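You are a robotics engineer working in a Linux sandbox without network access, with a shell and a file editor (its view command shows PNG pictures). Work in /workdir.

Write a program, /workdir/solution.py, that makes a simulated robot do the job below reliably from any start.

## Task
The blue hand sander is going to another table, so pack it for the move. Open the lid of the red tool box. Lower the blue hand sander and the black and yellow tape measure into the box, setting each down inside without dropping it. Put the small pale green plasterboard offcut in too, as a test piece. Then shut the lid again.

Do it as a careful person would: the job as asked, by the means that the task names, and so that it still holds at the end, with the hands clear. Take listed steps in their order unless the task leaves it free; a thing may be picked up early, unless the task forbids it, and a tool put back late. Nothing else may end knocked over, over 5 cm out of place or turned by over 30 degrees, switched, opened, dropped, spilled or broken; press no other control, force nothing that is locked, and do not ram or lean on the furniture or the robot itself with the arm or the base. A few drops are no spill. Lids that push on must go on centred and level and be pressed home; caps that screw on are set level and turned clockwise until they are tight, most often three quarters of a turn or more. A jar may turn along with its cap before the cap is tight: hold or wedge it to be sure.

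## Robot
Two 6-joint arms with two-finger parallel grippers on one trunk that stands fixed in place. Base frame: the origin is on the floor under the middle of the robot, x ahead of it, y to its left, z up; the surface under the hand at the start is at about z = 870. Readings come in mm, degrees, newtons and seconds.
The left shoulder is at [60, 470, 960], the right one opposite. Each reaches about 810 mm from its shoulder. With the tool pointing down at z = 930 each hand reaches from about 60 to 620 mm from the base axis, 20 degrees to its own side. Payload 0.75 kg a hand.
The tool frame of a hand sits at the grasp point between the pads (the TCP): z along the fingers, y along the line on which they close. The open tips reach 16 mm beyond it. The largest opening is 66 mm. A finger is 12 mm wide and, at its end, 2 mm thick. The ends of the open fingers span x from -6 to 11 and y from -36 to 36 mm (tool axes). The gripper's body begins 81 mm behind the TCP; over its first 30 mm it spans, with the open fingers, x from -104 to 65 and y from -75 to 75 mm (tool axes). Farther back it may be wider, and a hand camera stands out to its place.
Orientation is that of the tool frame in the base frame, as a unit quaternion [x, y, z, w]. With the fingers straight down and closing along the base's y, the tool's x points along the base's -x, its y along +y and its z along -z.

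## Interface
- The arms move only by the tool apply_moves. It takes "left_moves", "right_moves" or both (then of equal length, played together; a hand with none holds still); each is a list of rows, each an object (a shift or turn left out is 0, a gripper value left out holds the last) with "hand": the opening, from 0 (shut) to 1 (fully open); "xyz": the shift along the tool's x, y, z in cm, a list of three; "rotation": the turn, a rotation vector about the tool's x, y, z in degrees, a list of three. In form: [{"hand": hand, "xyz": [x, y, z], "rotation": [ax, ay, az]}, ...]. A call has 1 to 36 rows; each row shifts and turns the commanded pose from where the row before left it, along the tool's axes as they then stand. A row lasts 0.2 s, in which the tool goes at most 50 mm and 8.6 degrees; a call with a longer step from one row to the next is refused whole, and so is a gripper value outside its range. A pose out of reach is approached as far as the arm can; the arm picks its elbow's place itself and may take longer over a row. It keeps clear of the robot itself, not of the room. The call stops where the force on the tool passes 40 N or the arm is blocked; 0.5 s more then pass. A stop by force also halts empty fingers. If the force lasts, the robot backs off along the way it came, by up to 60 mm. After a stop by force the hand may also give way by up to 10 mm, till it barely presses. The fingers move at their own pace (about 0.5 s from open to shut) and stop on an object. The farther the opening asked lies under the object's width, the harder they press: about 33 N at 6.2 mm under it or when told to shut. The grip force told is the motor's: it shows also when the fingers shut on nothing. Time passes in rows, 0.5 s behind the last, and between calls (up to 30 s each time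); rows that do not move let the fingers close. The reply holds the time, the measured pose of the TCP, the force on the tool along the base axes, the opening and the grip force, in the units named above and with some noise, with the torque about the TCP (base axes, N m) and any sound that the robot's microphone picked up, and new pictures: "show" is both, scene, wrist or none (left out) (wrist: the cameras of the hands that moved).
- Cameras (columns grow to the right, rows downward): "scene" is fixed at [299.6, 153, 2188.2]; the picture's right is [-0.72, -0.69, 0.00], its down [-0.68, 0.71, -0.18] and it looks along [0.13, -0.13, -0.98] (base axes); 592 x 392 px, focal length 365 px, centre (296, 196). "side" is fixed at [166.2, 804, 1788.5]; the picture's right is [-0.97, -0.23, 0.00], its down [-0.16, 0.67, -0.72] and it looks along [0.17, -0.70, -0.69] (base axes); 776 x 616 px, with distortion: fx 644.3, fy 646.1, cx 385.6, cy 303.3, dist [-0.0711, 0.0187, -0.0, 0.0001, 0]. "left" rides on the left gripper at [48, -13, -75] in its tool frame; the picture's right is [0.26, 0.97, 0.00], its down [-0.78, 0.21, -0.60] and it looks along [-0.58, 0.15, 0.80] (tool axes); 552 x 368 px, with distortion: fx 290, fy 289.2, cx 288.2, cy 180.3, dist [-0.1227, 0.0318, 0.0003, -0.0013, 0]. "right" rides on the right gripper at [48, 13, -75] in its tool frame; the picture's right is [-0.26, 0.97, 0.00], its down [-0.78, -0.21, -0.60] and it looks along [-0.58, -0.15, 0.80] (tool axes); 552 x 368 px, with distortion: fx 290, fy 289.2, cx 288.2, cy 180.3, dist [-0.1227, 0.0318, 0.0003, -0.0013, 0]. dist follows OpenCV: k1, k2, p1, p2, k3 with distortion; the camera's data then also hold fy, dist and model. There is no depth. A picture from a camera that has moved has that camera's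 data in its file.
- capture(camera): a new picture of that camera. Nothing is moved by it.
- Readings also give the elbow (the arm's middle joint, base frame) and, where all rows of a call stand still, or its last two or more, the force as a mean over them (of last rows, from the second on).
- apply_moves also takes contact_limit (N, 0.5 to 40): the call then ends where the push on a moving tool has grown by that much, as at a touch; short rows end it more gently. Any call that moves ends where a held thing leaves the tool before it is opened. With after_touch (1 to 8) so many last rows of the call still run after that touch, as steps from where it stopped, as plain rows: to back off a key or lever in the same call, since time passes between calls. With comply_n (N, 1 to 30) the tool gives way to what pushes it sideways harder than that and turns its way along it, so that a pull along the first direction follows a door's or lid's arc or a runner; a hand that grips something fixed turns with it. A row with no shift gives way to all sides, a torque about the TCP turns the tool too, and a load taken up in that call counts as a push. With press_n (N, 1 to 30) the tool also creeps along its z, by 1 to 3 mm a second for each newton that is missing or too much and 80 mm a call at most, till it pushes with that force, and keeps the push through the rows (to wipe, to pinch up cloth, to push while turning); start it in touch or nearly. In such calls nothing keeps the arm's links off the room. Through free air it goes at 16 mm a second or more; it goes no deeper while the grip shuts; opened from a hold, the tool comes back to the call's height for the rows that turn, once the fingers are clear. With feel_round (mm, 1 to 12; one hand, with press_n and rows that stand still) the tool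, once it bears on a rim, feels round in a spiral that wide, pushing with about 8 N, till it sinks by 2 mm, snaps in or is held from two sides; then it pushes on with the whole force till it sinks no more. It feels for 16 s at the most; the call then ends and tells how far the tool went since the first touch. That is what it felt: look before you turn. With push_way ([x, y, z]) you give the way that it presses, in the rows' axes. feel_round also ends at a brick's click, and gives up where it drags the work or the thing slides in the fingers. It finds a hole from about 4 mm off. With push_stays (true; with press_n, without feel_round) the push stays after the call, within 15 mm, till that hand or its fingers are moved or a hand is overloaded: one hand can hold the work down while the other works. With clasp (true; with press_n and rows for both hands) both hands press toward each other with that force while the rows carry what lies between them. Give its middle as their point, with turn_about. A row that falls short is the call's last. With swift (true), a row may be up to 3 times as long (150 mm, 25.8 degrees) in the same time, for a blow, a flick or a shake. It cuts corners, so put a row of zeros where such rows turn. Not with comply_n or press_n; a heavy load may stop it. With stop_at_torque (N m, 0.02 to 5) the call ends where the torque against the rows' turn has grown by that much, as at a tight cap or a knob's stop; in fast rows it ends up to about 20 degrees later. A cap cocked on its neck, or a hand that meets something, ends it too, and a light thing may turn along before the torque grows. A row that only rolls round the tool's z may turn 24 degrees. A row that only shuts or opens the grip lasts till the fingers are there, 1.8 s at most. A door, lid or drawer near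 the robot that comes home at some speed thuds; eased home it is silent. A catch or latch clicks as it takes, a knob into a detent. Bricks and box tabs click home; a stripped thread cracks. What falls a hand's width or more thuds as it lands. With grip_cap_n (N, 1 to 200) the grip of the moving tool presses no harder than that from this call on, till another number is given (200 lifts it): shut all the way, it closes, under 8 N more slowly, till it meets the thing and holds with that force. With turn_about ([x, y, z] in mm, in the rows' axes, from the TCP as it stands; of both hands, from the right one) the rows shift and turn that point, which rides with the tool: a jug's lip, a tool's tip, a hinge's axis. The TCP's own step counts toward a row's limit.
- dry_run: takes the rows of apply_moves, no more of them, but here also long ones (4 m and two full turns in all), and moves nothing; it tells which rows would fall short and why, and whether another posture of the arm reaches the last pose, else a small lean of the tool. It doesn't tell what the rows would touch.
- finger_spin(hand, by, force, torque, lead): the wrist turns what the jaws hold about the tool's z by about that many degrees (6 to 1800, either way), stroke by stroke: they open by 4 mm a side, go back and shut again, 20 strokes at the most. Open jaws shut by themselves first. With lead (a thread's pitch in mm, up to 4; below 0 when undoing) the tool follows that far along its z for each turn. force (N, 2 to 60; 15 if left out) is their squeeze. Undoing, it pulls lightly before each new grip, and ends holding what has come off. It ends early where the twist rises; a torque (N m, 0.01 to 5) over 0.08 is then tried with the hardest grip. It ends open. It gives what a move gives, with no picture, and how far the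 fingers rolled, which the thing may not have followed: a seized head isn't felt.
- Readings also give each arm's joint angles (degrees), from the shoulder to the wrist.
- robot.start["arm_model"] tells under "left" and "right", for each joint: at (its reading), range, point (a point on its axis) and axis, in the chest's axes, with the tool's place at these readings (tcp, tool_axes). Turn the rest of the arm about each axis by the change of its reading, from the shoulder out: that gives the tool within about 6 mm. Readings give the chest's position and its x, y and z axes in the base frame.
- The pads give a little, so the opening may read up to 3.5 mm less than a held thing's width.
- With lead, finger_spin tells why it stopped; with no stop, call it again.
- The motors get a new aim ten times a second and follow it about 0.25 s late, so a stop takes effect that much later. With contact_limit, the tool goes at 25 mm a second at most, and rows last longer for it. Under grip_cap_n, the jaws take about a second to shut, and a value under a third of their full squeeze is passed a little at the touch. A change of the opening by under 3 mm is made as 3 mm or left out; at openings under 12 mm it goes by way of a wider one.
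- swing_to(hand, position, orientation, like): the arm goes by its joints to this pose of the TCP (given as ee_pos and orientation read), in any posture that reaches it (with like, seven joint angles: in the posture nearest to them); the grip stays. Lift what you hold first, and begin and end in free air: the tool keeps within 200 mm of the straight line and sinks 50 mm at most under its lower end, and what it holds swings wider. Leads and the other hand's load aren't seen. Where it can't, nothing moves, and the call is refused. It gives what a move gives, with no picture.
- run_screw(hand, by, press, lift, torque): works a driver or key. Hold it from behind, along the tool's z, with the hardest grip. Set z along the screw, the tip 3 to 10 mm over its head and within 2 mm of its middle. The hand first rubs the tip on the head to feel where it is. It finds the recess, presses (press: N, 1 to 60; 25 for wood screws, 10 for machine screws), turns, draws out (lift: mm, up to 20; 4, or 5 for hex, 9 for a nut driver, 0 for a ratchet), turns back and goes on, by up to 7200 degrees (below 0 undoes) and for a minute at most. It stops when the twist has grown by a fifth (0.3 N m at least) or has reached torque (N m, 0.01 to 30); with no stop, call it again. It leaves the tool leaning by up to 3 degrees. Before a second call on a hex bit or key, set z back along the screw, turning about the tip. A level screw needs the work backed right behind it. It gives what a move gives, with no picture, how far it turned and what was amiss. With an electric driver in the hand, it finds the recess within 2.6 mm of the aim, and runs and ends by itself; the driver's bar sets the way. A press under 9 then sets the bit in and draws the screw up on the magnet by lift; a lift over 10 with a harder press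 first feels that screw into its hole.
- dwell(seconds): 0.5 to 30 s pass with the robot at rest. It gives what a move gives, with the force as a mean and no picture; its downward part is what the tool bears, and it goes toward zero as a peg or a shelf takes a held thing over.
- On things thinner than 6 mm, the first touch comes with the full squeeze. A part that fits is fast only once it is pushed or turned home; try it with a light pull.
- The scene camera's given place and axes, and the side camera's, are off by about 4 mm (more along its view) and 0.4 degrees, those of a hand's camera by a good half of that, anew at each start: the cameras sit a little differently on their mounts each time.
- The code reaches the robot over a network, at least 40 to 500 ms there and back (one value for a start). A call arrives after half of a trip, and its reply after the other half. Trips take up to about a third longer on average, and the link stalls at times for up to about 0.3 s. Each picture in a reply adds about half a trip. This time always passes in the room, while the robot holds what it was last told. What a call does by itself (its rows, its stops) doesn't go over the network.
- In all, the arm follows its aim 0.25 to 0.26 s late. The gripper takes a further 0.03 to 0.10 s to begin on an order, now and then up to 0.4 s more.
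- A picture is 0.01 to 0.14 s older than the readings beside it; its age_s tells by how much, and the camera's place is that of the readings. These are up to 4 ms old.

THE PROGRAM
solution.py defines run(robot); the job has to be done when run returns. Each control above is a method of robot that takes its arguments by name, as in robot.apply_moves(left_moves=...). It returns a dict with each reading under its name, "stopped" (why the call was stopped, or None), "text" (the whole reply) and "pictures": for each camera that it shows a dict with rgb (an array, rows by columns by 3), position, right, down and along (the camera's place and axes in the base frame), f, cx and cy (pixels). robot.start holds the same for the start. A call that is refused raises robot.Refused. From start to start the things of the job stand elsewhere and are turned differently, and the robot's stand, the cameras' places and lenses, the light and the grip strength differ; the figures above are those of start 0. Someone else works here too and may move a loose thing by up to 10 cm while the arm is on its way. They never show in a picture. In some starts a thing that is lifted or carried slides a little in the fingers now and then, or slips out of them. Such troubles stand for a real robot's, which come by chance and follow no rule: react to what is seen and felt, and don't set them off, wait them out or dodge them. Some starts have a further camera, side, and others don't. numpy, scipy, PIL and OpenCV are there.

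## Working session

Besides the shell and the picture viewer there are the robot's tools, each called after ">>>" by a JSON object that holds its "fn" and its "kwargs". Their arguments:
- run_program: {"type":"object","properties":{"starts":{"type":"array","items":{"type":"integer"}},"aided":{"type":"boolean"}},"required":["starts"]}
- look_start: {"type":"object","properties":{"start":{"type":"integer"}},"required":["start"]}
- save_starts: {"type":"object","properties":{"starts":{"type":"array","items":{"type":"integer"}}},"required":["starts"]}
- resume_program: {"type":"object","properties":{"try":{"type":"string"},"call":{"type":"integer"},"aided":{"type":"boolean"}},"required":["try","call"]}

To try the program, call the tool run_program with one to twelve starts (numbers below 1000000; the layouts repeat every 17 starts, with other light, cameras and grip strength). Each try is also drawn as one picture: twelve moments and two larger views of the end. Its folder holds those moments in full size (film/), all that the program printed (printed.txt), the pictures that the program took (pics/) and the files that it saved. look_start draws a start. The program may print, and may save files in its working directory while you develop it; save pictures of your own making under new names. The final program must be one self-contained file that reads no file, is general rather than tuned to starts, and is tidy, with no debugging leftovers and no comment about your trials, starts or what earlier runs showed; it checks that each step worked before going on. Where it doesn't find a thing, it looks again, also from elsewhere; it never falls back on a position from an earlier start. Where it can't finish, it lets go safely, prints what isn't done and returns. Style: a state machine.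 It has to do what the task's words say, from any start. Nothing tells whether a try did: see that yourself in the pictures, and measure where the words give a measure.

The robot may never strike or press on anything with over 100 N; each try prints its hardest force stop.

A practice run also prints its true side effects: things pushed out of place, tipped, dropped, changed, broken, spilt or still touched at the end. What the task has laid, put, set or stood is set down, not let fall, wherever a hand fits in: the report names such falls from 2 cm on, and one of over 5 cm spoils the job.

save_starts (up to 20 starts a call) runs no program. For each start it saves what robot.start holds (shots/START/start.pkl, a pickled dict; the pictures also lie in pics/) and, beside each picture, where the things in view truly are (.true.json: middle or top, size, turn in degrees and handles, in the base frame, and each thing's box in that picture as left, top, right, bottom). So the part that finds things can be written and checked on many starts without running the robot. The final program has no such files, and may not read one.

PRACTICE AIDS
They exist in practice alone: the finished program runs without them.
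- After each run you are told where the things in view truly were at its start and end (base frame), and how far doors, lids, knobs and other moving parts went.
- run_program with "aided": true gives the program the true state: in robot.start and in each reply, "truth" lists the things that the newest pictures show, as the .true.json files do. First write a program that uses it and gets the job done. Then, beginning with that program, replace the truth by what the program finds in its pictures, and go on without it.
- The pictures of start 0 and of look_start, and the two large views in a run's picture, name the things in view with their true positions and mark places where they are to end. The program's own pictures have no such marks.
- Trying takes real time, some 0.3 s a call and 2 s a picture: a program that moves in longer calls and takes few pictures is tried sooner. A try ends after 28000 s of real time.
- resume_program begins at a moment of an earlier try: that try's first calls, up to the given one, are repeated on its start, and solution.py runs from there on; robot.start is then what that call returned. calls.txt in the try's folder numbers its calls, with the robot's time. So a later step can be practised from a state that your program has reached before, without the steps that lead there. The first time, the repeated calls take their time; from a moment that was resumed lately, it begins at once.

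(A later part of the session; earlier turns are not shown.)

```bash
cd /workdir && wc -l src/*.py && cat src/50_room.py && grep -v ' ok ' /tmp/mc_mov.txt | tail -20
```

```text
  101 src/10_geometry.py
   58 src/20_kinematics.py
  184 src/30_vision.py
  159 src/40_things.py
  208 src/50_room.py
  159 src/60_arm.py
  663 src/70_job.py
 1532 total
# ---------------------------------------------------------------------------- planning

LOOK = shift([18, 0, -70])
SAFE_MARGIN, FAIR_MARGIN, TIGHT_MARGIN, GRAZING_MARGIN = 20.0, 13.0, 5.0, -10.0
ENTRY_HEIGHT, LIFT_HEIGHT, RELEASE_PLAY, DRAG_GAP = 160, 70, 18, 33
HAND_BLOCK = (-104, -75, -240), (65, 75, 16)
FINGER_BALLS = np.array([(2, 1, 11, 5), (2, 3, -2, 7), (-5, 7, -22, 9), (11, 7, -22, 9),
                         (-13, 11, -45, 11), (20, 11, -45, 11), (-13, 11, -68, 11), (20, 11, -68, 11)], float)
BODY_BALLS = np.vstack([grid((-12, 12), range(-62, 63, 31), (-94,), (13,)), grid((51,), (-13, 13), (-80,), (16,)),
                        [(40, 0, -102, 14), (-80, 0, -122, 29), (-48, 0, -135, 26)],
                        grid((0,), (0,), (-125, -165, -205), (38,))])


class Room:
    """What an arm has to keep clear of, as blocks given by a pose and two opposite corners."""

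    def __init__(self, box, blocks):
        lid = box.lid()
        walls = [(box.pose @ spin(Z, yaw + turn) @ shift(inside * X) @ spin(Y, lean), (0, -half, 0), (9, half, Box.RIM))
                 for yaw, inside, lean, half in ((0, 92, 3.7, 200), (90, 189, 2.3, 108)) for turn in (0, 180)]
        blocks = blocks + walls + [(lid, (-214, -199, 0), (0, 199, 57)), (lid, (-120, -80, 57), (-94, 80, 87)),
                                   (lid, (-222, -148, -25), (-208, 148, 20))]
        self.box = box
        self.blocks = [(inverse(pose), np.add(low, high) / 2, np.subtract(high, low) / 2) for pose, low, high in blocks]

    def distance(self, points):
        nearest = np.full(points.shape[:-1], np.inf)
        for into_block, middle, half in self.blocks:
            outside = np.abs(placed(points, into_block) - middle) - half
            nearest = np.minimum(nearest, length(np.maximum(outside, 0)) + np.minimum(outside.max(axis=-1), 0))
        return nearest

    def clearance(self, shoulder, tools, gap, load=None, floor=None):
        """For each tool pose, the least distance of hand, forearm and load (points in the tool
        frame) from the blocks. The body is to clear the table, or everything the given floor."""
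        fingers = np.vstack([(FINGER_BALLS + (0, gap / 2, 0, 0)) * (1, sign, 1, 1) for sign in (1, -1)])
        balls = np.vstack([BODY_BALLS, fingers])
        wrist = wrist_of(tools)[..., None, :]
        elbow = position(elbow_of(shoulder, joints_of(shoulder, tools)))[..., None, :]
        forearm = wrist + (elbow - wrist) * np.linspace(0.2, 1, 5)[:, None]
        points = [forearm, placed(balls[:, :3], tools)] + ([] if load is None else [placed(load, tools)])
        points = np.concatenate(points, axis=-2)
        radii = np.zeros(points.shape[-2])
        radii[:5 + len(balls)] = np.r_[[36] * 5, balls[:, 3]]
        height = points[..., 2] - radii
        height = height[..., :5 + len(BODY_BALLS)] - TABLE if floor is None else height - floor
        return np.minimum((self.distance(points) - radii).min(axis=-1), height.min(axis=-1))

    def margin(self, shoulder, tools, gap, load=None):
        """The clearance, or something far below zero where a pose is out of reach."""
        return self.clearance(shoulder, tools, gap, load) - 1000 * (slack(shoulder, tools) < 0)


def raised(shoulder, tool, heights):
    """The tool at each of the heights above its pose, leaned where the reach calls for it."""
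    return np.stack([leaned(shoulder, shift(height * Z) @ tool) for height in heights])


def way_in(shoulder, tool):
    return raised(shoulder, tool, range(ENTRY_HEIGHT, 0, -20))


def way_out(shoulder, tool):
    return raised(shoulder, tool @ shift(-35 * Z), range(0, ENTRY_HEIGHT - 30, 20))


def comfort(margin, least):
    """Rates a margin: each millimetre counts most while there are few, and none once it is ample."""
    return np.where(margin < least, -np.inf, -np.maximum(SAFE_MARGIN + 8 - margin, 0) ** 2 / 12)


def ease(shoulder, tools):
    """Rates postures: upright, well within reach, and with the wrist near its middle."""
    ratings = np.full(len(tools), -np.inf)
    near = length(wrist_of(tools) - shoulder) <= EASY_REACH
    if near.any():
        tilt = np.degrees(np.arccos(np.clip(-tools[near, 2, 2], -1, 1)))
        room, roll = slack(shoulder, tools[near]), joints_of(shoulder, tools[near])[:, 5]
        ratings[near] = np.where(room < 0, -np.inf, 0.3 * np.minimum(room, 20) - tilt ** 2 / 250 - np.abs(roll) / 60)
    return ratings


def rate_grasps(shoulder, room, thing, least):
    tools = thing.pose @ thing.grasps
    way = np.stack([tools, tools @ shift(-35 * Z), tools @ LOOK, *raised(shoulder, tools, (35, 70, 130))])
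    margin = room.margin(shoulder, way, thing.opening).min(axis=0)
    failures = sum(length(rotation(inverse(failed) @ tools)) < 15 for failed in thing.failed_grasps)
    return comfort(margin, least) + ease(shoulder, tools) - 2.5 * np.abs(thing.tipping(thing.grasps)) - 6 * failures


def spots_in_box(room, thing):
    """Poses on the box's floor with their ratings, which fall with the distance from its berth."""
    x, y, yaw = grid(range(-45, 46, 10), range(-145, 146, 10), range(0, 360, 15)).T
    spots = room.box.pose @ shift(np.column_stack([x, y, x * 0 + Box.FLOOR])) @ spin(Z, yaw)
    free = room.distance(placed(thing.corners(), spots)).min(axis=-1)
    astray = 0 if thing.berth is None else np.hypot(x - thing.berth[0], y - thing.berth[1])
    return spots, comfort(free + 8, TIGHT_MARGIN) - 0.8 * astray


def spots_on_table(room, thing, side, view):
    """Poses beside the box with their ratings. Best are those with space all round, where the
    view is even in brightness, as on a bare table."""
    places = grid(range(380, 501, 30), side * np.arange(220, 581, 30), (TABLE,))
    around = np.linspace(-1, 1, 13) * (thing.high[0] + 25)
    patches = places[:, None] + grid(around, around, (0,))
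    doubts = [view.colour_at("black", patch).std() if view.share_shown(patch) == 1 else 0.15 for patch in patches]
    spots = (shift(places)[:, None] @ spin(Z, np.arange(0, 360, 30))).reshape(-1, 4, 4)
    free = room.distance(placed(thing.corners(), spots)).min(axis=-1)
    gone = length(position(spots) - position(thing.pose))
    return spots, np.where((free > 40) & (gone > 40), 0.2 * np.minimum(free, 130) - 60 * np.repeat(doubts, 12), -np.inf)


def best_placing(shoulder, room, thing, grasps, grasp_ratings, spots, spot_ratings, least):
    """The best pair of a grasp and a spot to put the thing down on with the least margin, or None."""
    ratings = spot_ratings[:, None] + grasp_ratings
    spot, grasp = np.nonzero(np.isfinite(ratings))
    tools = spots[spot] @ grasps[grasp]
    ratings = ratings[spot, grasp] + ease(shoulder, tools)
    best, best_rating = None, -np.inf
    for batch in np.array_split(np.argsort(-ratings), 1 + len(ratings) // 200):
        if not len(batch) or ratings[batch[0]] <= best_rating:
            break
        margin = room.margin(shoulder, tools[batch], thing.width + RELEASE_PLAY)
        hopeful = ratings[batch] + comfort(margin, least) > best_rating
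        batch, margin = batch[hopeful], margin[hopeful]
        if len(batch):
            load = placed(thing.corners(), inverse(grasps[grasp[batch]]))
            entering = room.margin(shoulder, way_in(shoulder, tools[batch]), thing.width, load)
            leaving = room.margin(shoulder, way_out(shoulder, tools[batch]), thing.width + RELEASE_PLAY)
            rating = ratings[batch] + comfort(np.vstack([margin, entering, leaving]).min(axis=0), least)
            if rating.max() > best_rating:
                choice, best_rating = batch[np.argmax(rating)], rating.max()
                best = grasps[grasp[choice]], spots[spot[choice]]
    return best


def best_drag(shoulder, room, thing, least):
    """Where to hook the fingertips over the far edge of a flat thing (in its frame) and how to
    pull, or None. A hook beside the middle mostly turns the thing, but needs less reach."""
    middle = position(thing.pose)
    way, tilt, beside, far = grid(heading(shoulder - middle) + np.arange(-70, 71, 10), range(0, 53, 4),
                                  range(-40, 41, 20), range(50, 131, 20)).T
    along = shift(middle) @ spin(Z, way)
    ahead, aside = np.moveaxis((inverse(thing.pose) @ along)[:, :2, :2], 2, 0)
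    to_sides = [(thing.high[:2] + np.sign(ahead) * aside * tip[:, None]) / (np.abs(ahead) + 1e-9)
                for tip in (beside - DRAG_GAP / 2, beside + DRAG_GAP / 2)]
    behind = np.min(to_sides, axis=2).max(axis=0) + 8
    tools = along @ shift(3 * Z - behind[:, None] * X + beside[:, None] * Y) @ spin(Y, 180 + tilt) @ spin(Z, 180)
    tools, pulls = tools @ shift(-13 * Z), along[:, :3, 0] * far[:, None]
    still_far = np.maximum(length((middle + pulls - shoulder)[:, :2]) - 540, 0)
    ratings = ease(shoulder, tools) - 0.3 * still_far - 0.02 * np.abs(far - 80) - 1.2 * np.abs(beside)
    hooked = np.isfinite(ratings) & (np.abs(beside) - DRAG_GAP / 2 < np.abs(aside) @ thing.high[:2] - 10)
    if not hooked.any():
        return None
    tools, pulls, ratings = tools[hooked], pulls[hooked], ratings[hooked]
    slides = [shift(pulls * share) for share in np.linspace(0, 1, 5)]
    path = [slide @ tools for slide in slides] + [*raised(shoulder, tools, (40,)), look_pose(middle, tools)]
    margin = np.minimum(room.margin(shoulder, np.stack(path), DRAG_GAP).min(axis=0),
                        room.distance(placed(thing.corners(), np.stack(slides[2:]) @ thing.pose)).min(axis=(0, 2)))
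    best = np.argmax(ratings + comfort(margin, least))
    return (inverse(thing.pose) @ tools[best], pulls[best]) if margin[best] >= least else None


def look_pose(point, tool):
    """The tool, turned as it is, where its camera has a good view of a point."""
    return shift(point - position(tool)) @ tool @ shift(-15 * Z) @ LOOK


def overview(shoulder, point, distance):
    """The steepest pose within easy reach from which the hand's camera faces a point."""
    seen_at = np.array([48, 0, -75]) + distance * unit([-0.47, 0, 0.88])
    tools = (shift(point) @ spin(Z, heading(point - shoulder)) @ spin(Y, 180 - np.arange(0, 60, 2))) @ shift(-seen_at)
    return tools[np.argmax(np.minimum(slack(shoulder, tools), 12))]


def free_way(shoulder, room, start, goal, gap, load):
    """Tool poses along the shortest way by the joints, over a few raised points, that keeps clear."""
    def detours(tool):
        here = position(tool)
        moves = grid((0, 70, 140, 210), (0, 80), np.maximum(TABLE + np.array([130, 210, 290, 370]) - here[2], 0))
        moves = moves @ np.array([unit((shoulder - here) * (1, 1, 0)), unit(shoulder * Y), Z])
        points = leaned(shoulder, shift(np.unique(moves, axis=0)) @ tool)
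        return [[]] + [[point] for point in points[slack(shoulder, points) >= 0]]

    def effort(joints):
        return np.abs(np.diff(joints, axis=0) * (1.5, 1.5, 1, 0.7, 0.7, 0.6)).max(axis=1)

    def cost(way):
        height = 0 if load is None else position(way)[:, 2].max()
        return effort(joints_of(shoulder, way)).sum() + 3 * len(way) + 0.4 * height

    ways = [np.array([start, *first, *second, goal]) for first in detours(start) for second in detours(goal)]
    best, least_lack = None, 8.0
    for way in sorted(ways, key=cost):
        joints = joints_of(shoulder, way)
        steps = [np.linspace(a, b, int(far / 4) + 2)[1:] for a, b, far in zip(joints, joints[1:], effort(joints))]
        tools = tool_of(shoulder, np.vstack([joints[:1], *steps]))
        clearance = room.clearance(shoulder, tools, gap, load, TABLE + 45)
        gone = np.r_[0, np.cumsum(length(np.diff(position(tools), axis=0)))]
        wanted = np.minimum(clearance[0] + 0.15 * gone, clearance[-1] + 0.15 * (gone[-1] - gone))
        lack = np.max(np.minimum(wanted - 3, SAFE_MARGIN + 10) - clearance)
        if lack < least_lack:
            best, least_lack = tools[1:], lack
        if lack <= 0:
            break
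    return best
```

```bash
cd /workdir && cat src/70_job.py
```

```text
# ---------------------------------------------------------------------------- the job

HANDOVER_ANGLE, PINCH_ANGLE, NEARLY_OPEN = 21.0, 52.0, 101.0
HANDLE_GAP, LID_GAP, LID_PINCH, ENTRY_DROP = 56.0, 50.0, 7.0, 34.0
MOST_HITCHES, MOST_SETBACKS, MOST_DEAD_ENDS, MOST_STEPS = 1, 15, 2, 180


def handle_grips(sign):
    """Ways to hold the carrying handle from one side, in the lid's frame."""
    return np.array([turned(aimed((-110, 38 * sign, 74), (0, -sign * math.sin(tilt), -math.cos(tilt)), sign * X),
                            spin(Y, -roll)) for tilt in np.radians((30, 40, 50)) for roll in (8, 16)])


def under_lid(box, sign, angle, drop=16.0):
    """A level hand astride the lid's side wall, with one finger this far under its front edge."""
    edge = position(box.lid(angle) @ shift([-211, 196 * sign, 0]))
    return shift(edge - position(box.pose)) @ box.pose @ aimed((25, 0, -drop), X, Y)


def astride_open_lid(box, sign):
    wall = position(box.lid(Box.OPEN) @ shift([-178, 196 * sign, 10]))
    return shift(wall - position(box.pose)) @ box.pose @ aimed((0, 0, 0), X, Y)


def lid_angle(box, hold, pose):
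    """The lid's angle when the hand that has this hold on it, in the lid's frame, is at the pose."""
    (x0, _, z0), (x, _, z) = position(hold), position(inverse(box.lid(0)) @ pose)
    return math.degrees(math.atan2(z, -x) - math.atan2(z0, -x0))


def steps(start, end, step):
    return np.linspace(start, end, int(abs(end - start) / step) + 2)[1:]


class Job:
    """The state machine. Each state does one step, checks it and returns the next state."""

    def __init__(self, robot):
        self.robot = robot
        self.arms = [Arm(robot, side) for side in SHOULDERS]
        self.things = things_to_pack()
        self.box, self.scene, self.clutter, self.dead_ends = None, None, [], 0
        self.lifter = self.helper = self.handle_grip = self.handle_hold = self.held_box = None
        self.lid_holders = set()
        self.arm = self.thing = self.grasp = self.spot = self.pull = self.least_margin = None
        self.into_box, self.holding, self.hitches = False, False, 0

    def run(self):
        state, setbacks = self.survey, 0
        for _ in range(MOST_STEPS):
            try:
                state = state()
            except (Setback, self.robot.Refused) as setback:
                print(f"{state.__name__}: {setback}")
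                state, setbacks = self.recover, setbacks + 1
            if state is None:
                return
            if setbacks > MOST_SETBACKS:
                break
        self.give_up()

    # ------------------------------------------------------------------ looking

    def fixed_view(self, camera="scene"):
        view = View(self.robot.capture(camera=camera)["pictures"][camera], np.eye(4), FIXED_CAMERA_DOUBT)
        for arm in self.arms:
            for link in arm.links():
                view.hide(link, 1)
        return view

    def views(self):
        """Ever more views: the fixed cameras, the hands over the places where missing things were
        last, and then the hands all over the table."""
        self.scene = self.fixed_view()
        yield self.scene
        if "side" in self.robot.start["pictures"]:
            yield self.fixed_view("side")
        for thing in self.things:
            if not thing.found and thing.pose is not None:
                arm = self.nearest_arm(thing)
                self.travel(arm, overview(arm.shoulder, position(thing.pose), 300))
                yield arm.view()
        for x, y in ((400, 420), (620, 400), (400, 600), (500, 180), (250, 280)):
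            for arm in self.arms:
                if self.box or y > 300:
                    self.travel(arm, overview(arm.shoulder, np.array([x, y * arm.sign, TABLE]), 400))
                    yield arm.view()
            yield self.fixed_view()

    def find_box(self, view, angles=(0, Box.OPEN)):
        fits = [self.box.fit(view, 15, 6)] if self.box else []
        if not fits or fits[0].quality < 0.7:
            fits += Box.fits(view, angles)
        best = max((fit for fit in fits if fit.quality > 0.45), key=lambda fit: fit.matched, default=None)
        if best is None:
            return False
        box = best.box
        for rest in (0, Box.OPEN):
            if abs(box.angle - rest) < 6:
                box = Box(Box(box.pose, rest).fit(view, 8, 0.01).box.pose, rest)
        pose = on_table(position(box.pose), heading(box.pose[:3, 0]))
        for thing in self.things:
            if thing.packed:
                thing.pose = pose @ inverse(self.box.pose) @ thing.pose
        self.box = Box(pose, box.angle)
        return True

    def confirm_box(self):
        """Makes sure that the box is still where it was while an arm came near."""
        before = self.box
        if not self.find_box(self.fixed_view(), (before.angle,)):
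            raise Setback("the box is not to be seen")
        if length(placed(Box.BODY, self.box.pose) - placed(Box.BODY, before.pose)).max() > 20:
            raise Setback("the box has moved")

    def find_thing(self, thing, view):
        """Whether the view shows the thing; one that is packed need not show."""
        fit = thing.search(view)
        pose = fit and on_table(position(fit.pose), heading(fit.pose[:3, 0]))
        if fit and not self.box.covers(position(pose)):
            thing.pose, thing.packed, thing.falls = pose, False, 0
            return True
        inside = [seed for seed in thing.seeds(view) if self.box.angle > 60 and self.box.covers(position(seed))]
        if inside and not thing.packed:
            thing.pose = shift(Box.FLOOR * Z) @ (pose if fit else inside[0])
            thing.packed, thing.falls = True, thing.falls + 1
        return thing.packed

    def find_clutter(self, view):
        """Notes where other bright red things stand tall on the table."""
        self.clutter = []
        for points, area in view.blobs("red", 0.5, TABLE):
            foot = points[view.colour_at("red", points + 50 * Z) > 0.5]
            if area > 1000 and len(foot) > 10 and length(foot - position(self.box.pose)).min() > 300:
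                middle, (long, wide), yaw = cv2.minAreaRect(foot[:, :2].astype(np.float32))
                self.clutter.append((on_table(middle, yaw), (-long / 2, -wide / 2, 0), (long / 2, wide / 2, 175)))

    def view_of_lid(self, arm):
        self.travel(arm, overview(arm.shoulder, position(self.box.lid() @ shift([-107, 95 * arm.sign, 57])), 285))
        return arm.view()

    def box_as_seen(self, arm):
        """The box, shifted so that the lid's handle is where this hand sees it."""
        view = self.view_of_lid(arm)
        fit = max((Box(self.box.pose, self.box.angle + more).fit(view, 20, 3) for more in (-4, 0, 4)),
                  key=lambda fit: fit.matched)
        seen, expected = (position(box.lid(fit.box.angle) @ self.handle_grip) for box in (fit.box, self.box))
        if fit.quality < 0.35 or length(seen - expected) > 30:
            raise Setback("the lid is not where it was expected")
        return Box(shift(seen - expected) @ self.box.pose, fit.box.angle)

    def sight(self, arm, thing):
        """Corrects the thing's pose by the hand's camera; tells how far it was off."""
        view, before = arm.view(), thing.pose
        fit = max((thing.fit(view, before, distance) for distance in (8, 20)), key=quality)
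        other = thing.search(view)
        if other and other.quality > fit.quality + 0.1 and length(position(other.pose) - position(before)) < 140:
            fit = other
        fit = thing.right_way_round(view, fit)
        if fit.quality < thing.least_quality:
            raise Setback(f"the {thing.name} is not where it was expected")
        middle = shift(thing.high[2] * 0.7 * Z)
        thing.pose = shift(position(fit.pose @ middle)) @ spin(Z, heading(fit.pose[:3, 0])) @ inverse(middle)
        return max(length(position(thing.pose) - position(before)), length(rotation(inverse(thing.pose) @ before)))

    def load_has_slid(self):
        """Looks at the thing in the hand, and corrects the grasp if it lies well off it."""
        view, expected = self.arm.view(LOAD_DOUBT), self.arm.pose() @ inverse(self.grasp)
        fit = max((self.thing.fit(view, expected, distance) for distance in (6, 15)), key=quality)
        slide = position(inverse(expected) @ fit.pose) * (1, 0, 1)
        if fit.quality < 0.6 or length(slide) < 8:
            return False
        self.grasp = shift(-slide) @ self.grasp
        return True

    # ------------------------------------------------------------------ planning

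    def room(self, arm, without=None, angle=None):
        blocks = self.clutter + [(other.pose(), *HAND_BLOCK) for other in self.arms if other is not arm]
        for thing in self.things:
            if thing is not without and thing.pose is not None:
                blocks += [(thing.pose, low, high) for low, high in thing.blocks]
        return Room(Box(self.box.pose, self.box.angle if angle is None else angle), blocks)

    def travel(self, arm, goal):
        """Takes the hand, with what it holds, to a pose by a free way."""
        loaded = self.holding and arm is self.arm
        load = placed(self.thing.corners(), inverse(self.grasp)) if loaded else None
        way = [goal]
        if self.box:
            way = free_way(arm.shoulder, self.room(arm, self.thing if loaded else None), arm.goal, goal, arm.gap, load)
        if way is None:
            raise Setback(f"the {arm.side} arm has no free way")
        arm.more_trailing = np.zeros((2, 6))
        arm.move(*way, step=20 if loaded else 30)

    def park(self):
        for arm in self.arms:
            if arm.wrist_flipped:
                arm.swing_to(arm.home_posture)
            if length(position(arm.goal) - position(arm.home)) > 30:
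                self.travel(arm, arm.home)

    def nearest_arm(self, thing):
        return min(self.arms, key=lambda arm: length(arm.shoulder - position(thing.pose)))

    def plan_placing(self, thing, into_box, least, grasp=None):
        """A grasp (if none is given) and a spot in the box or beside it, or None."""
        arm = self.nearest_arm(thing) if grasp is None else self.arm
        room, open_room = self.room(arm, thing), self.room(arm, thing, Box.OPEN)
        if into_box:
            room, spots = open_room, spots_in_box(open_room, thing)
        else:
            spots = spots_on_table(open_room, thing, arm.sign, self.scene)
        grasps = (thing.grasps, rate_grasps(arm.shoulder, room, thing, least)) if grasp is None else (grasp[None], [0])
        return best_placing(arm.shoulder, room, thing, *grasps, *spots, least)

    def first_awkward(self, things, least):
        """Rehearses the packing; gives the first thing that can't go straight into the box."""
        poses = [thing.pose for thing in things]
        awkward = None
        for thing in things:
            plan = self.plan_placing(thing, True, least)
            if plan is None:
                awkward = thing
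                break
            thing.pose = plan[1]
        for thing, pose in zip(things, poses):
            thing.pose = pose
        return awkward

    def choose_move(self, thing, into_box, least):
        """Plans to pack a thing, or else to set it aside or draw it nearer; tells whether it can."""
        arm = self.nearest_arm(thing)
        self.arm, self.thing, self.into_box, self.least_margin, self.pull = arm, thing, into_box, least, None
        self.grasp, self.spot = self.plan_placing(thing, into_box, least) or (None, None)
        if self.grasp is None and thing.flat and not into_box:
            self.grasp, self.pull = best_drag(arm.shoulder, self.room(arm, thing), thing, least) or (None, None)
        return self.grasp is not None

    def choose_shift(self, awkward, least):
        """Plans to shift an awkward thing, or another that hinders this; tells whether it can."""
        if self.choose_move(awkward, False, least):
            return True
        for other in self.things:
            if other is not awkward and not other.packed and other.shifts < 2:
                pose, other.pose = other.pose, None
                hinders = self.choose_move(awkward, False, least)
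                other.pose = pose
                if hinders and self.choose_move(other, False, least):
                    return True
        return False

    def choose_retaking(self):
        """Plans to take up a thing that fell into the box, to set it down properly; tells whether it can."""
        for thing in self.things:
            if 0 < thing.falls <= 2 and self.choose_move(thing, True, TIGHT_MARGIN):
                thing.packed = False
                return True
        return False

    def choose_lid_hands(self):
        def room_to_move(choice):
            arm, grip = choice
            tools = self.box.lid(np.array([0, HANDOVER_ANGLE + 3])) @ grip
            bend = joints_of(arm.shoulder, tools)[:, 2].min()
            return min(slack(arm.shoulder, tools).min(), 20) + min(bend, 55) + 5 * (arm.side == "right")

        choices = [(arm, grip) for arm in self.arms for grip in handle_grips(arm.sign)]
        self.lifter, self.handle_grip = max(choices, key=room_to_move)
        self.helper = next(arm for arm in self.arms if arm is not self.lifter)

    # ------------------------------------------------------------------ states: finding out

    def survey(self):
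        """Finds the box and the things."""
        self.park()
        box_found = False
        for thing in self.things:
            thing.found = False
        for view in self.views():
            if not box_found and self.find_box(view):
                box_found = True
                self.find_clutter(view)
            for thing in self.things:
                thing.found = thing.found or box_found and self.find_thing(thing, view)
            if all(thing.found for thing in self.things):
                self.park()
                return self.decide if all(arm.calibrated for arm in self.arms) else self.calibrate
        missing = ", ".join(thing.name for thing in self.things if not thing.found)
        raise Setback(f"not found: {missing if box_found else 'the box'}")

    def calibrate(self):
        """Each hand looks at the lid, to learn where it truly is."""
        for arm in self.arms:
            view, pose = self.view_of_lid(arm), arm.pose()
            seeds = [pose @ spin(Z, twist) @ inverse(pose) @ self.box.pose for twist in (-8, 0, 8)]
            fit = max((Box(seed, self.box.angle).fit(view, 30, 0.01) for seed in seeds), key=lambda fit: fit.matched)
            true_pose = self.box.pose @ inverse(fit.box.pose) @ pose
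            if fit.quality < 0.55 or length(position(true_pose) - position(pose)) > 35:
                raise Setback(f"the {arm.side} hand does not see the lid where it should be")
            arm.calibrate(true_pose)
            self.park()
        return self.decide

    def decide(self):
        """Chooses the next step of the job."""
< truncated lines 308-314 >
...id_open else self.finish
        least = GRAZING_MARGIN if self.dead_ends else TIGHT_MARGIN
        for wanted, most_shifts in ((FAIR_MARGIN, 2), (least, 6)):
            if lid_open and self.choose_move(waiting[0], True, wanted):
                return self.approach
            awkward = waiting[0] if lid_open else self.first_awkward(waiting, wanted)
            if awkward is None:
                return self.raise_lid
            if awkward.shifts < most_shifts and self.choose_shift(awkward, least):
                return self.approach
        self.dead_ends += 1
        if self.dead_ends > MOST_DEAD_ENDS:
            return self.give_up
        return self.take_open_lid if lid_open else self.raise_lid

    # ------------------------------------------------------------------ states: the lid

    def take_handle(self):
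        arm = self.lifter
        self.held_box = self.box_as_seen(arm)
        grip = self.held_box.lid() @ self.handle_grip
        self.travel(arm, grip @ shift(-80 * Z))
        arm.grip(HANDLE_GAP)
        arm.move(grip @ shift(-50 * Z))
        arm.move(grip @ shift(-25 * Z), step=10)
        arm.settle(4)
        arm.push(grip, step=10)
        arm.push(shift(-max(arm.above(grip) + 2, 0) * Z) @ grip)
        arm.grip(0)
        if not 16 < arm.gap < 32:
            raise Setback("the hand missed the lid's handle")
        self.lid_holders.add(arm)
        arm.goal = arm.pose()
        self.handle_hold = inverse(self.held_box.lid()) @ arm.goal

    def swing_handle(self, angle, move):
        """Swings the hand on the handle about the hinge; tells how far the lid truly went."""
        arm, box, hold = self.lifter, self.held_box, self.handle_hold
        before = box.angle
        try:
            move(*box.lid(steps(lid_angle(box, hold, arm.goal), angle, 2)) @ hold, step=8)
        except Setback as setback:
            print(f"{setback}; at long reach the joints' friction alone can cause that")
        self.box.angle = box.angle = lid_angle(box, hold, arm.pose())
        if arm.gap < 14:
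            raise Setback("the handle slipped out of the hand")
        return box.angle - before

    def turn_by_handle(self, angle):
        """Swings the lid in short stages, each of which makes up for the sag of the one before."""
        box, rising = self.held_box, angle > 10
        for _ in range(9):
            rest = angle - box.angle
            if rest < 1.5 if rising else rest > -1.5 or "click" in self.lifter.report:
                return
            self.swing_handle(box.angle + np.clip(rest, -5, 5), self.lifter.move)

    def turn_on_finger(self, angle):
        arm = self.helper
        arm.move(*(under_lid(self.box, arm.sign, step) for step in steps(self.box.angle, angle, 3)), step=11)
        arm.settle(4)
        self.box.angle = angle

    def leave_handle(self):
        self.lifter.grip(HANDLE_GAP)
        self.lid_holders.discard(self.lifter)
        self.lifter.move(self.lifter.goal @ shift(-80 * Z))
        self.travel(self.lifter, self.lifter.home)
        self.lifter.grip(OPEN_GAP)

    def leave_lid(self):
        self.lid_holders.discard(self.helper)
        self.helper.move(self.helper.goal @ shift(-85 * Z), step=12)
        self.helper.grip(OPEN_GAP)

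    def turn_by_side_wall(self, angle):
        """Pinches the lid's side wall and swings the lid to an angle, keeping the hand level."""
        arm, box = self.helper, self.box
        arm.grip(0, LID_PINCH)
        if not 1.5 < arm.gap < 12:
            raise Setback("the hand missed the lid's side wall")
        self.lid_holders.add(arm)
        arm.goal = level = arm.pose()
        hold = inverse(box.lid()) @ level
        for stage in np.array_split(steps(box.angle, angle, 3), 4):
            arm.move(*shift(position(box.lid(stage) @ hold) - position(level)) @ level, step=11)
            box.angle = lid_angle(box, hold, arm.pose())
        if arm.gap < 1.5:
            raise Setback("the lid slipped out of the hand")
        arm.grip(LID_GAP)

    def raise_lid(self):
        """One hand raises the lid a little by its handle; the other waits in front of it."""
        self.helper.grip(LID_GAP)
        self.travel(self.helper, under_lid(self.box, self.helper.sign, HANDOVER_ANGLE, ENTRY_DROP) @ shift(-85 * Z))
        self.take_handle()
        self.turn_by_handle(HANDOVER_ANGLE)
        if self.box.angle < HANDOVER_ANGLE - 4:
            raise Setback("the lid did not come up")
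        return self.prop_lid

    def prop_lid(self):
        """The other hand puts a finger under the lid's corner and takes its weight."""
        angle = self.box.angle
        self.confirm_box()
        arm, box = self.helper, Box(self.box.pose, angle)
        inside = under_lid(box, arm.sign, box.angle, ENTRY_DROP)
        arm.move(inside @ shift(-60 * Z))
        arm.settle()
        self.lid_holders.add(arm)
        arm.move(inside, step=10)
        arm.push(under_lid(box, arm.sign, box.angle, 8), step=6)
        self.leave_handle()
        if not self.find_box(self.fixed_view(), (0, HANDOVER_ANGLE)) or self.box.angle < 10:
            raise Setback("the lid does not rest on the finger")
        return self.swing_open

    def swing_open(self):
        """The finger lifts the lid till the hand can pinch its side wall and swing it back."""
        self.box.angle = HANDOVER_ANGLE
        self.turn_on_finger(PINCH_ANGLE)
        self.turn_by_side_wall(NEARLY_OPEN)
        if self.box.angle < 90:
            raise Setback("the lid did not swing open")
        self.box.angle = Box.OPEN
        self.leave_lid()
        return self.survey

    def take_open_lid(self):
        """One hand takes the open lid by its side wall and swings it forward."""
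        arm = self.helper
        arm.grip(LID_GAP)
        self.travel(arm, astride_open_lid(self.box, arm.sign) @ shift(-100 * Z))
        self.confirm_box()
        pinch = astride_open_lid(self.box, arm.sign)
        arm.move(pinch @ shift(-50 * Z))
        arm.settle()
        arm.move(pinch, step=10)
        arm.settle(4)
        self.turn_by_side_wall(PINCH_ANGLE - 4)
        return self.lower_lid

    def lower_lid(self):
        """The lid comes most of the way down on the finger, and the other hand takes its handle."""
        self.turn_on_finger(HANDOVER_ANGLE)
        self.take_handle()
        return self.ease_shut

    def ease_shut(self):
        """The finger leaves, and the hand on the handle eases the lid home."""
        arm, box = self.lifter, self.held_box
        if self.helper in self.lid_holders:
            self.helper.move(shift(-16 * Z) @ self.helper.pose(), step=8)
            self.leave_lid()
        self.turn_by_handle(5)
        for angle in np.arange(3.5, -11, -1.5):
            if "click" in arm.report or self.swing_handle(angle, arm.push) > -0.3 and box.angle < 2 and angle < 0:
                break
        shut = "click" in arm.report or box.angle < 3
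        self.box.angle = 0
        self.leave_handle()
        if not shut:
            raise Setback("the lid did not go home")
        return self.survey

    # ------------------------------------------------------------------ states: the things

    def approach(self):
        """Brings the open hand over the thing, and looks till it is sure of the thing's place."""
        arm, thing = self.arm, self.thing
        for _ in range(4):
            tool = thing.pose @ self.grasp
            self.travel(arm, tool @ LOOK if self.pull is None else look_pose(position(thing.pose), tool))
            off = self.sight(arm, thing)
            if off < 8:
                return self.pick if self.pull is None else self.drag
            if off > 15 and not self.choose_move(thing, self.into_box, self.least_margin):
                break
        raise Setback(f"the hand can't get at the {thing.name}")

    def shun_grasp(self, mishap):
        self.thing.failed_grasps.append(self.thing.pose @ self.grasp)
        raise Setback(f"the fingers {mishap} the {self.thing.name}")

    def pick(self):
        arm, thing = self.arm, self.thing
        arm.move(thing.pose @ self.grasp @ shift([8, 0, -42]))
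        arm.settle()
        if self.sight(arm, thing) > 12:
            raise Setback(f"the {thing.name} has moved")
        tool = thing.pose @ self.grasp
        arm.grip(thing.opening)
        arm.move(tool @ shift(-35 * Z))
        arm.settle(2)
        if thing.flat:
            arm.move(shift(20 * Z) @ tool, step=8)
            arm.settle()
            arm.land(tool)
        else:
            arm.move(tool, step=8)
            if arm.blocked():
                self.shun_grasp("came down on")
            arm.settle(4)
        arm.grip(0)
        if abs(arm.gap - thing.width + 1.5) > 6:
            self.shun_grasp("missed")
        self.holding, self.hitches = True, 0
        self.grasp = turned(self.grasp, spin(X, -thing.tipping(self.grasp)))
        arm.move(*raised(arm.shoulder, arm.goal, range(10, LIFT_HEIGHT + 1, 10)), step=10)
        return self.carry

    def check_hold(self):
        if self.arm.gap < self.thing.width - 10:
            raise Setback(f"the {self.thing.name} slipped out of the hand")

    def carry(self):
        """Takes the thing over its spot, or after repeated hitches back to where it was taken."""
        arm = self.arm
        self.check_hold()
        self.find_box(self.fixed_view())
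        if self.hitches > MOST_HITCHES:
            self.spot, self.into_box = self.thing.pose, self.box.covers(position(self.thing.pose))
        else:
            plan = self.plan_placing(self.thing, self.into_box, TIGHT_MARGIN, self.grasp)
            self.spot = plan[1] if plan else self.spot
        way = way_in(arm.shoulder, self.spot @ self.grasp)
        self.travel(arm, way[0 if self.into_box else -3])
        self.check_hold()
        if self.into_box:
            if self.load_has_slid():
                return self.carry
            in_box = inverse(self.box.pose) @ self.spot
            self.confirm_box()
            self.spot = self.box.pose @ in_box
        return self.set_down

    def shun_spot(self):
        self.clutter.append((self.spot, (-10, -10, 0), (10, 10, 30)))
        raise Setback(f"something is in the way of the {self.thing.name}")

    def set_down(self):
        arm, thing = self.arm, self.thing
        tool = self.spot @ self.grasp
        way = way_in(arm.shoulder, tool)
        for part in (way[:2], way[2:4], way[4:-1]) if self.into_box else (way[-2:-1],):
            arm.move(*part, step=10)
            if arm.blocked():
                self.shun_spot()
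            arm.settle(5)
        if arm.land(tool) > 18 and self.hitches <= MOST_HITCHES:
            self.shun_spot()
        self.check_hold()
        arm.grip(thing.width + RELEASE_PLAY)
        self.holding, thing.pose, thing.packed = False, self.spot, self.into_box
        thing.shifts, thing.falls = thing.shifts + 1, 0
        arm.move(*way_out(arm.shoulder, tool)[:None if self.into_box else 3], step=12)
        arm.grip(OPEN_GAP)
        return self.survey

    def drag(self):
        """Draws a flat thing that lies too far off for a grasp nearer with the fingertips."""
        arm, tool = self.arm, self.thing.pose @ self.grasp
        arm.grip(DRAG_GAP)
        arm.move(*raised(arm.shoulder, tool, (40,)))
        arm.settle()
        arm.land(tool)
        arm.push(shift(-7 * Z) @ arm.goal, shift(self.pull - 7 * Z) @ arm.goal, step=7)
        arm.move(*raised(arm.shoulder, shift(-0.1 * self.pull) @ arm.goal, (30, 60)))
        arm.grip(OPEN_GAP)
        self.thing.pose = shift(self.pull) @ self.thing.pose
        self.thing.shifts += 1
        return self.survey

    # ------------------------------------------------------------------ states: the end

    def back_off(self, arm):
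        """Takes a hand that is low or near something straight back and up."""
        level = abs(arm.goal[2, 2]) < 0.5
        clear = TABLE + (Box.RIM + 90 if self.box.covers(position(arm.goal)) else 100)
        rise = 0 if level else max(clear - position(arm.goal)[2], 0)
        if rise or self.room(arm).clearance(arm.shoulder, arm.goal, arm.gap) < SAFE_MARGIN:
            back = 0 if self.holding and arm is self.arm else 85 if level else 35
            way = raised(arm.shoulder, arm.goal @ shift(-back * Z), np.linspace(0, rise, 6))
            arm.move(*way[slack(arm.shoulder, way) > -10], arm.goal if rise + back == 0 else way[-1], step=12)

    def recover(self):
        """Goes on from wherever a setback has left the hands."""
        if self.box is None:
            return self.survey
        for arm in self.arms:
            arm.wait()
        if self.holding and abs(self.arm.gap - self.thing.width) < 10:
            self.hitches += 1
            self.back_off(self.arm)
            return self.carry
        self.holding = False
        if self.lifter in self.lid_holders and 14 < self.lifter.gap < 32:
            return self.ease_shut
        self.lid_holders.discard(self.lifter)
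        for arm in self.arms:
            if arm not in self.lid_holders:
                arm.grip(max(arm.gap, HANDLE_GAP))
                self.back_off(arm)
                arm.grip(OPEN_GAP)
        if self.helper in self.lid_holders:
            self.travel(self.lifter, self.lifter.home)
            self.helper.grip(LID_GAP)
            self.find_box(self.fixed_view(), range(0, Box.OPEN + 1, 15))
            if 0 < self.box.angle < 85:
                return self.lower_lid
            self.leave_lid()
        return self.survey

    def finish(self):
        if self.box.angle > 0:
            raise Setback("the lid is not shut")
        print("the sander, the tape measure and the offcut are in the box, and its lid is shut")
        for thing in self.things:
            if thing.falls:
                print(f"not done: the {thing.name} fell into the box and could not be set down")

    def put_load_down(self):
        if self.holding:
            self.hitches = MOST_HITCHES + 1
            self.carry()
            self.set_down()

    def let_lid_down(self):
        if self.lifter in self.lid_holders:
            self.ease_shut()
        elif self.helper in self.lid_holders:
            self.helper.grip(LID_GAP)
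            self.turn_on_finger(7)
            self.leave_lid()

    def give_up(self):
        """Lets go of everything as gently as it can, and tells what is not done."""
        for step in (self.put_load_down, self.let_lid_down, self.park):
            try:
                step()
            except (Setback, self.robot.Refused) as setback:
                print(f"{step.__name__}: {setback}")
        undone = [f"the {thing.name} is not in the box" for thing in self.things if not thing.packed]
        if self.box is None or self.box.angle > 0:
            undone.append("the lid is not known to be shut")
        print("not done: " + "; ".join(undone or ["the last check failed"]))


def run(robot):
    Job(robot).run()
```

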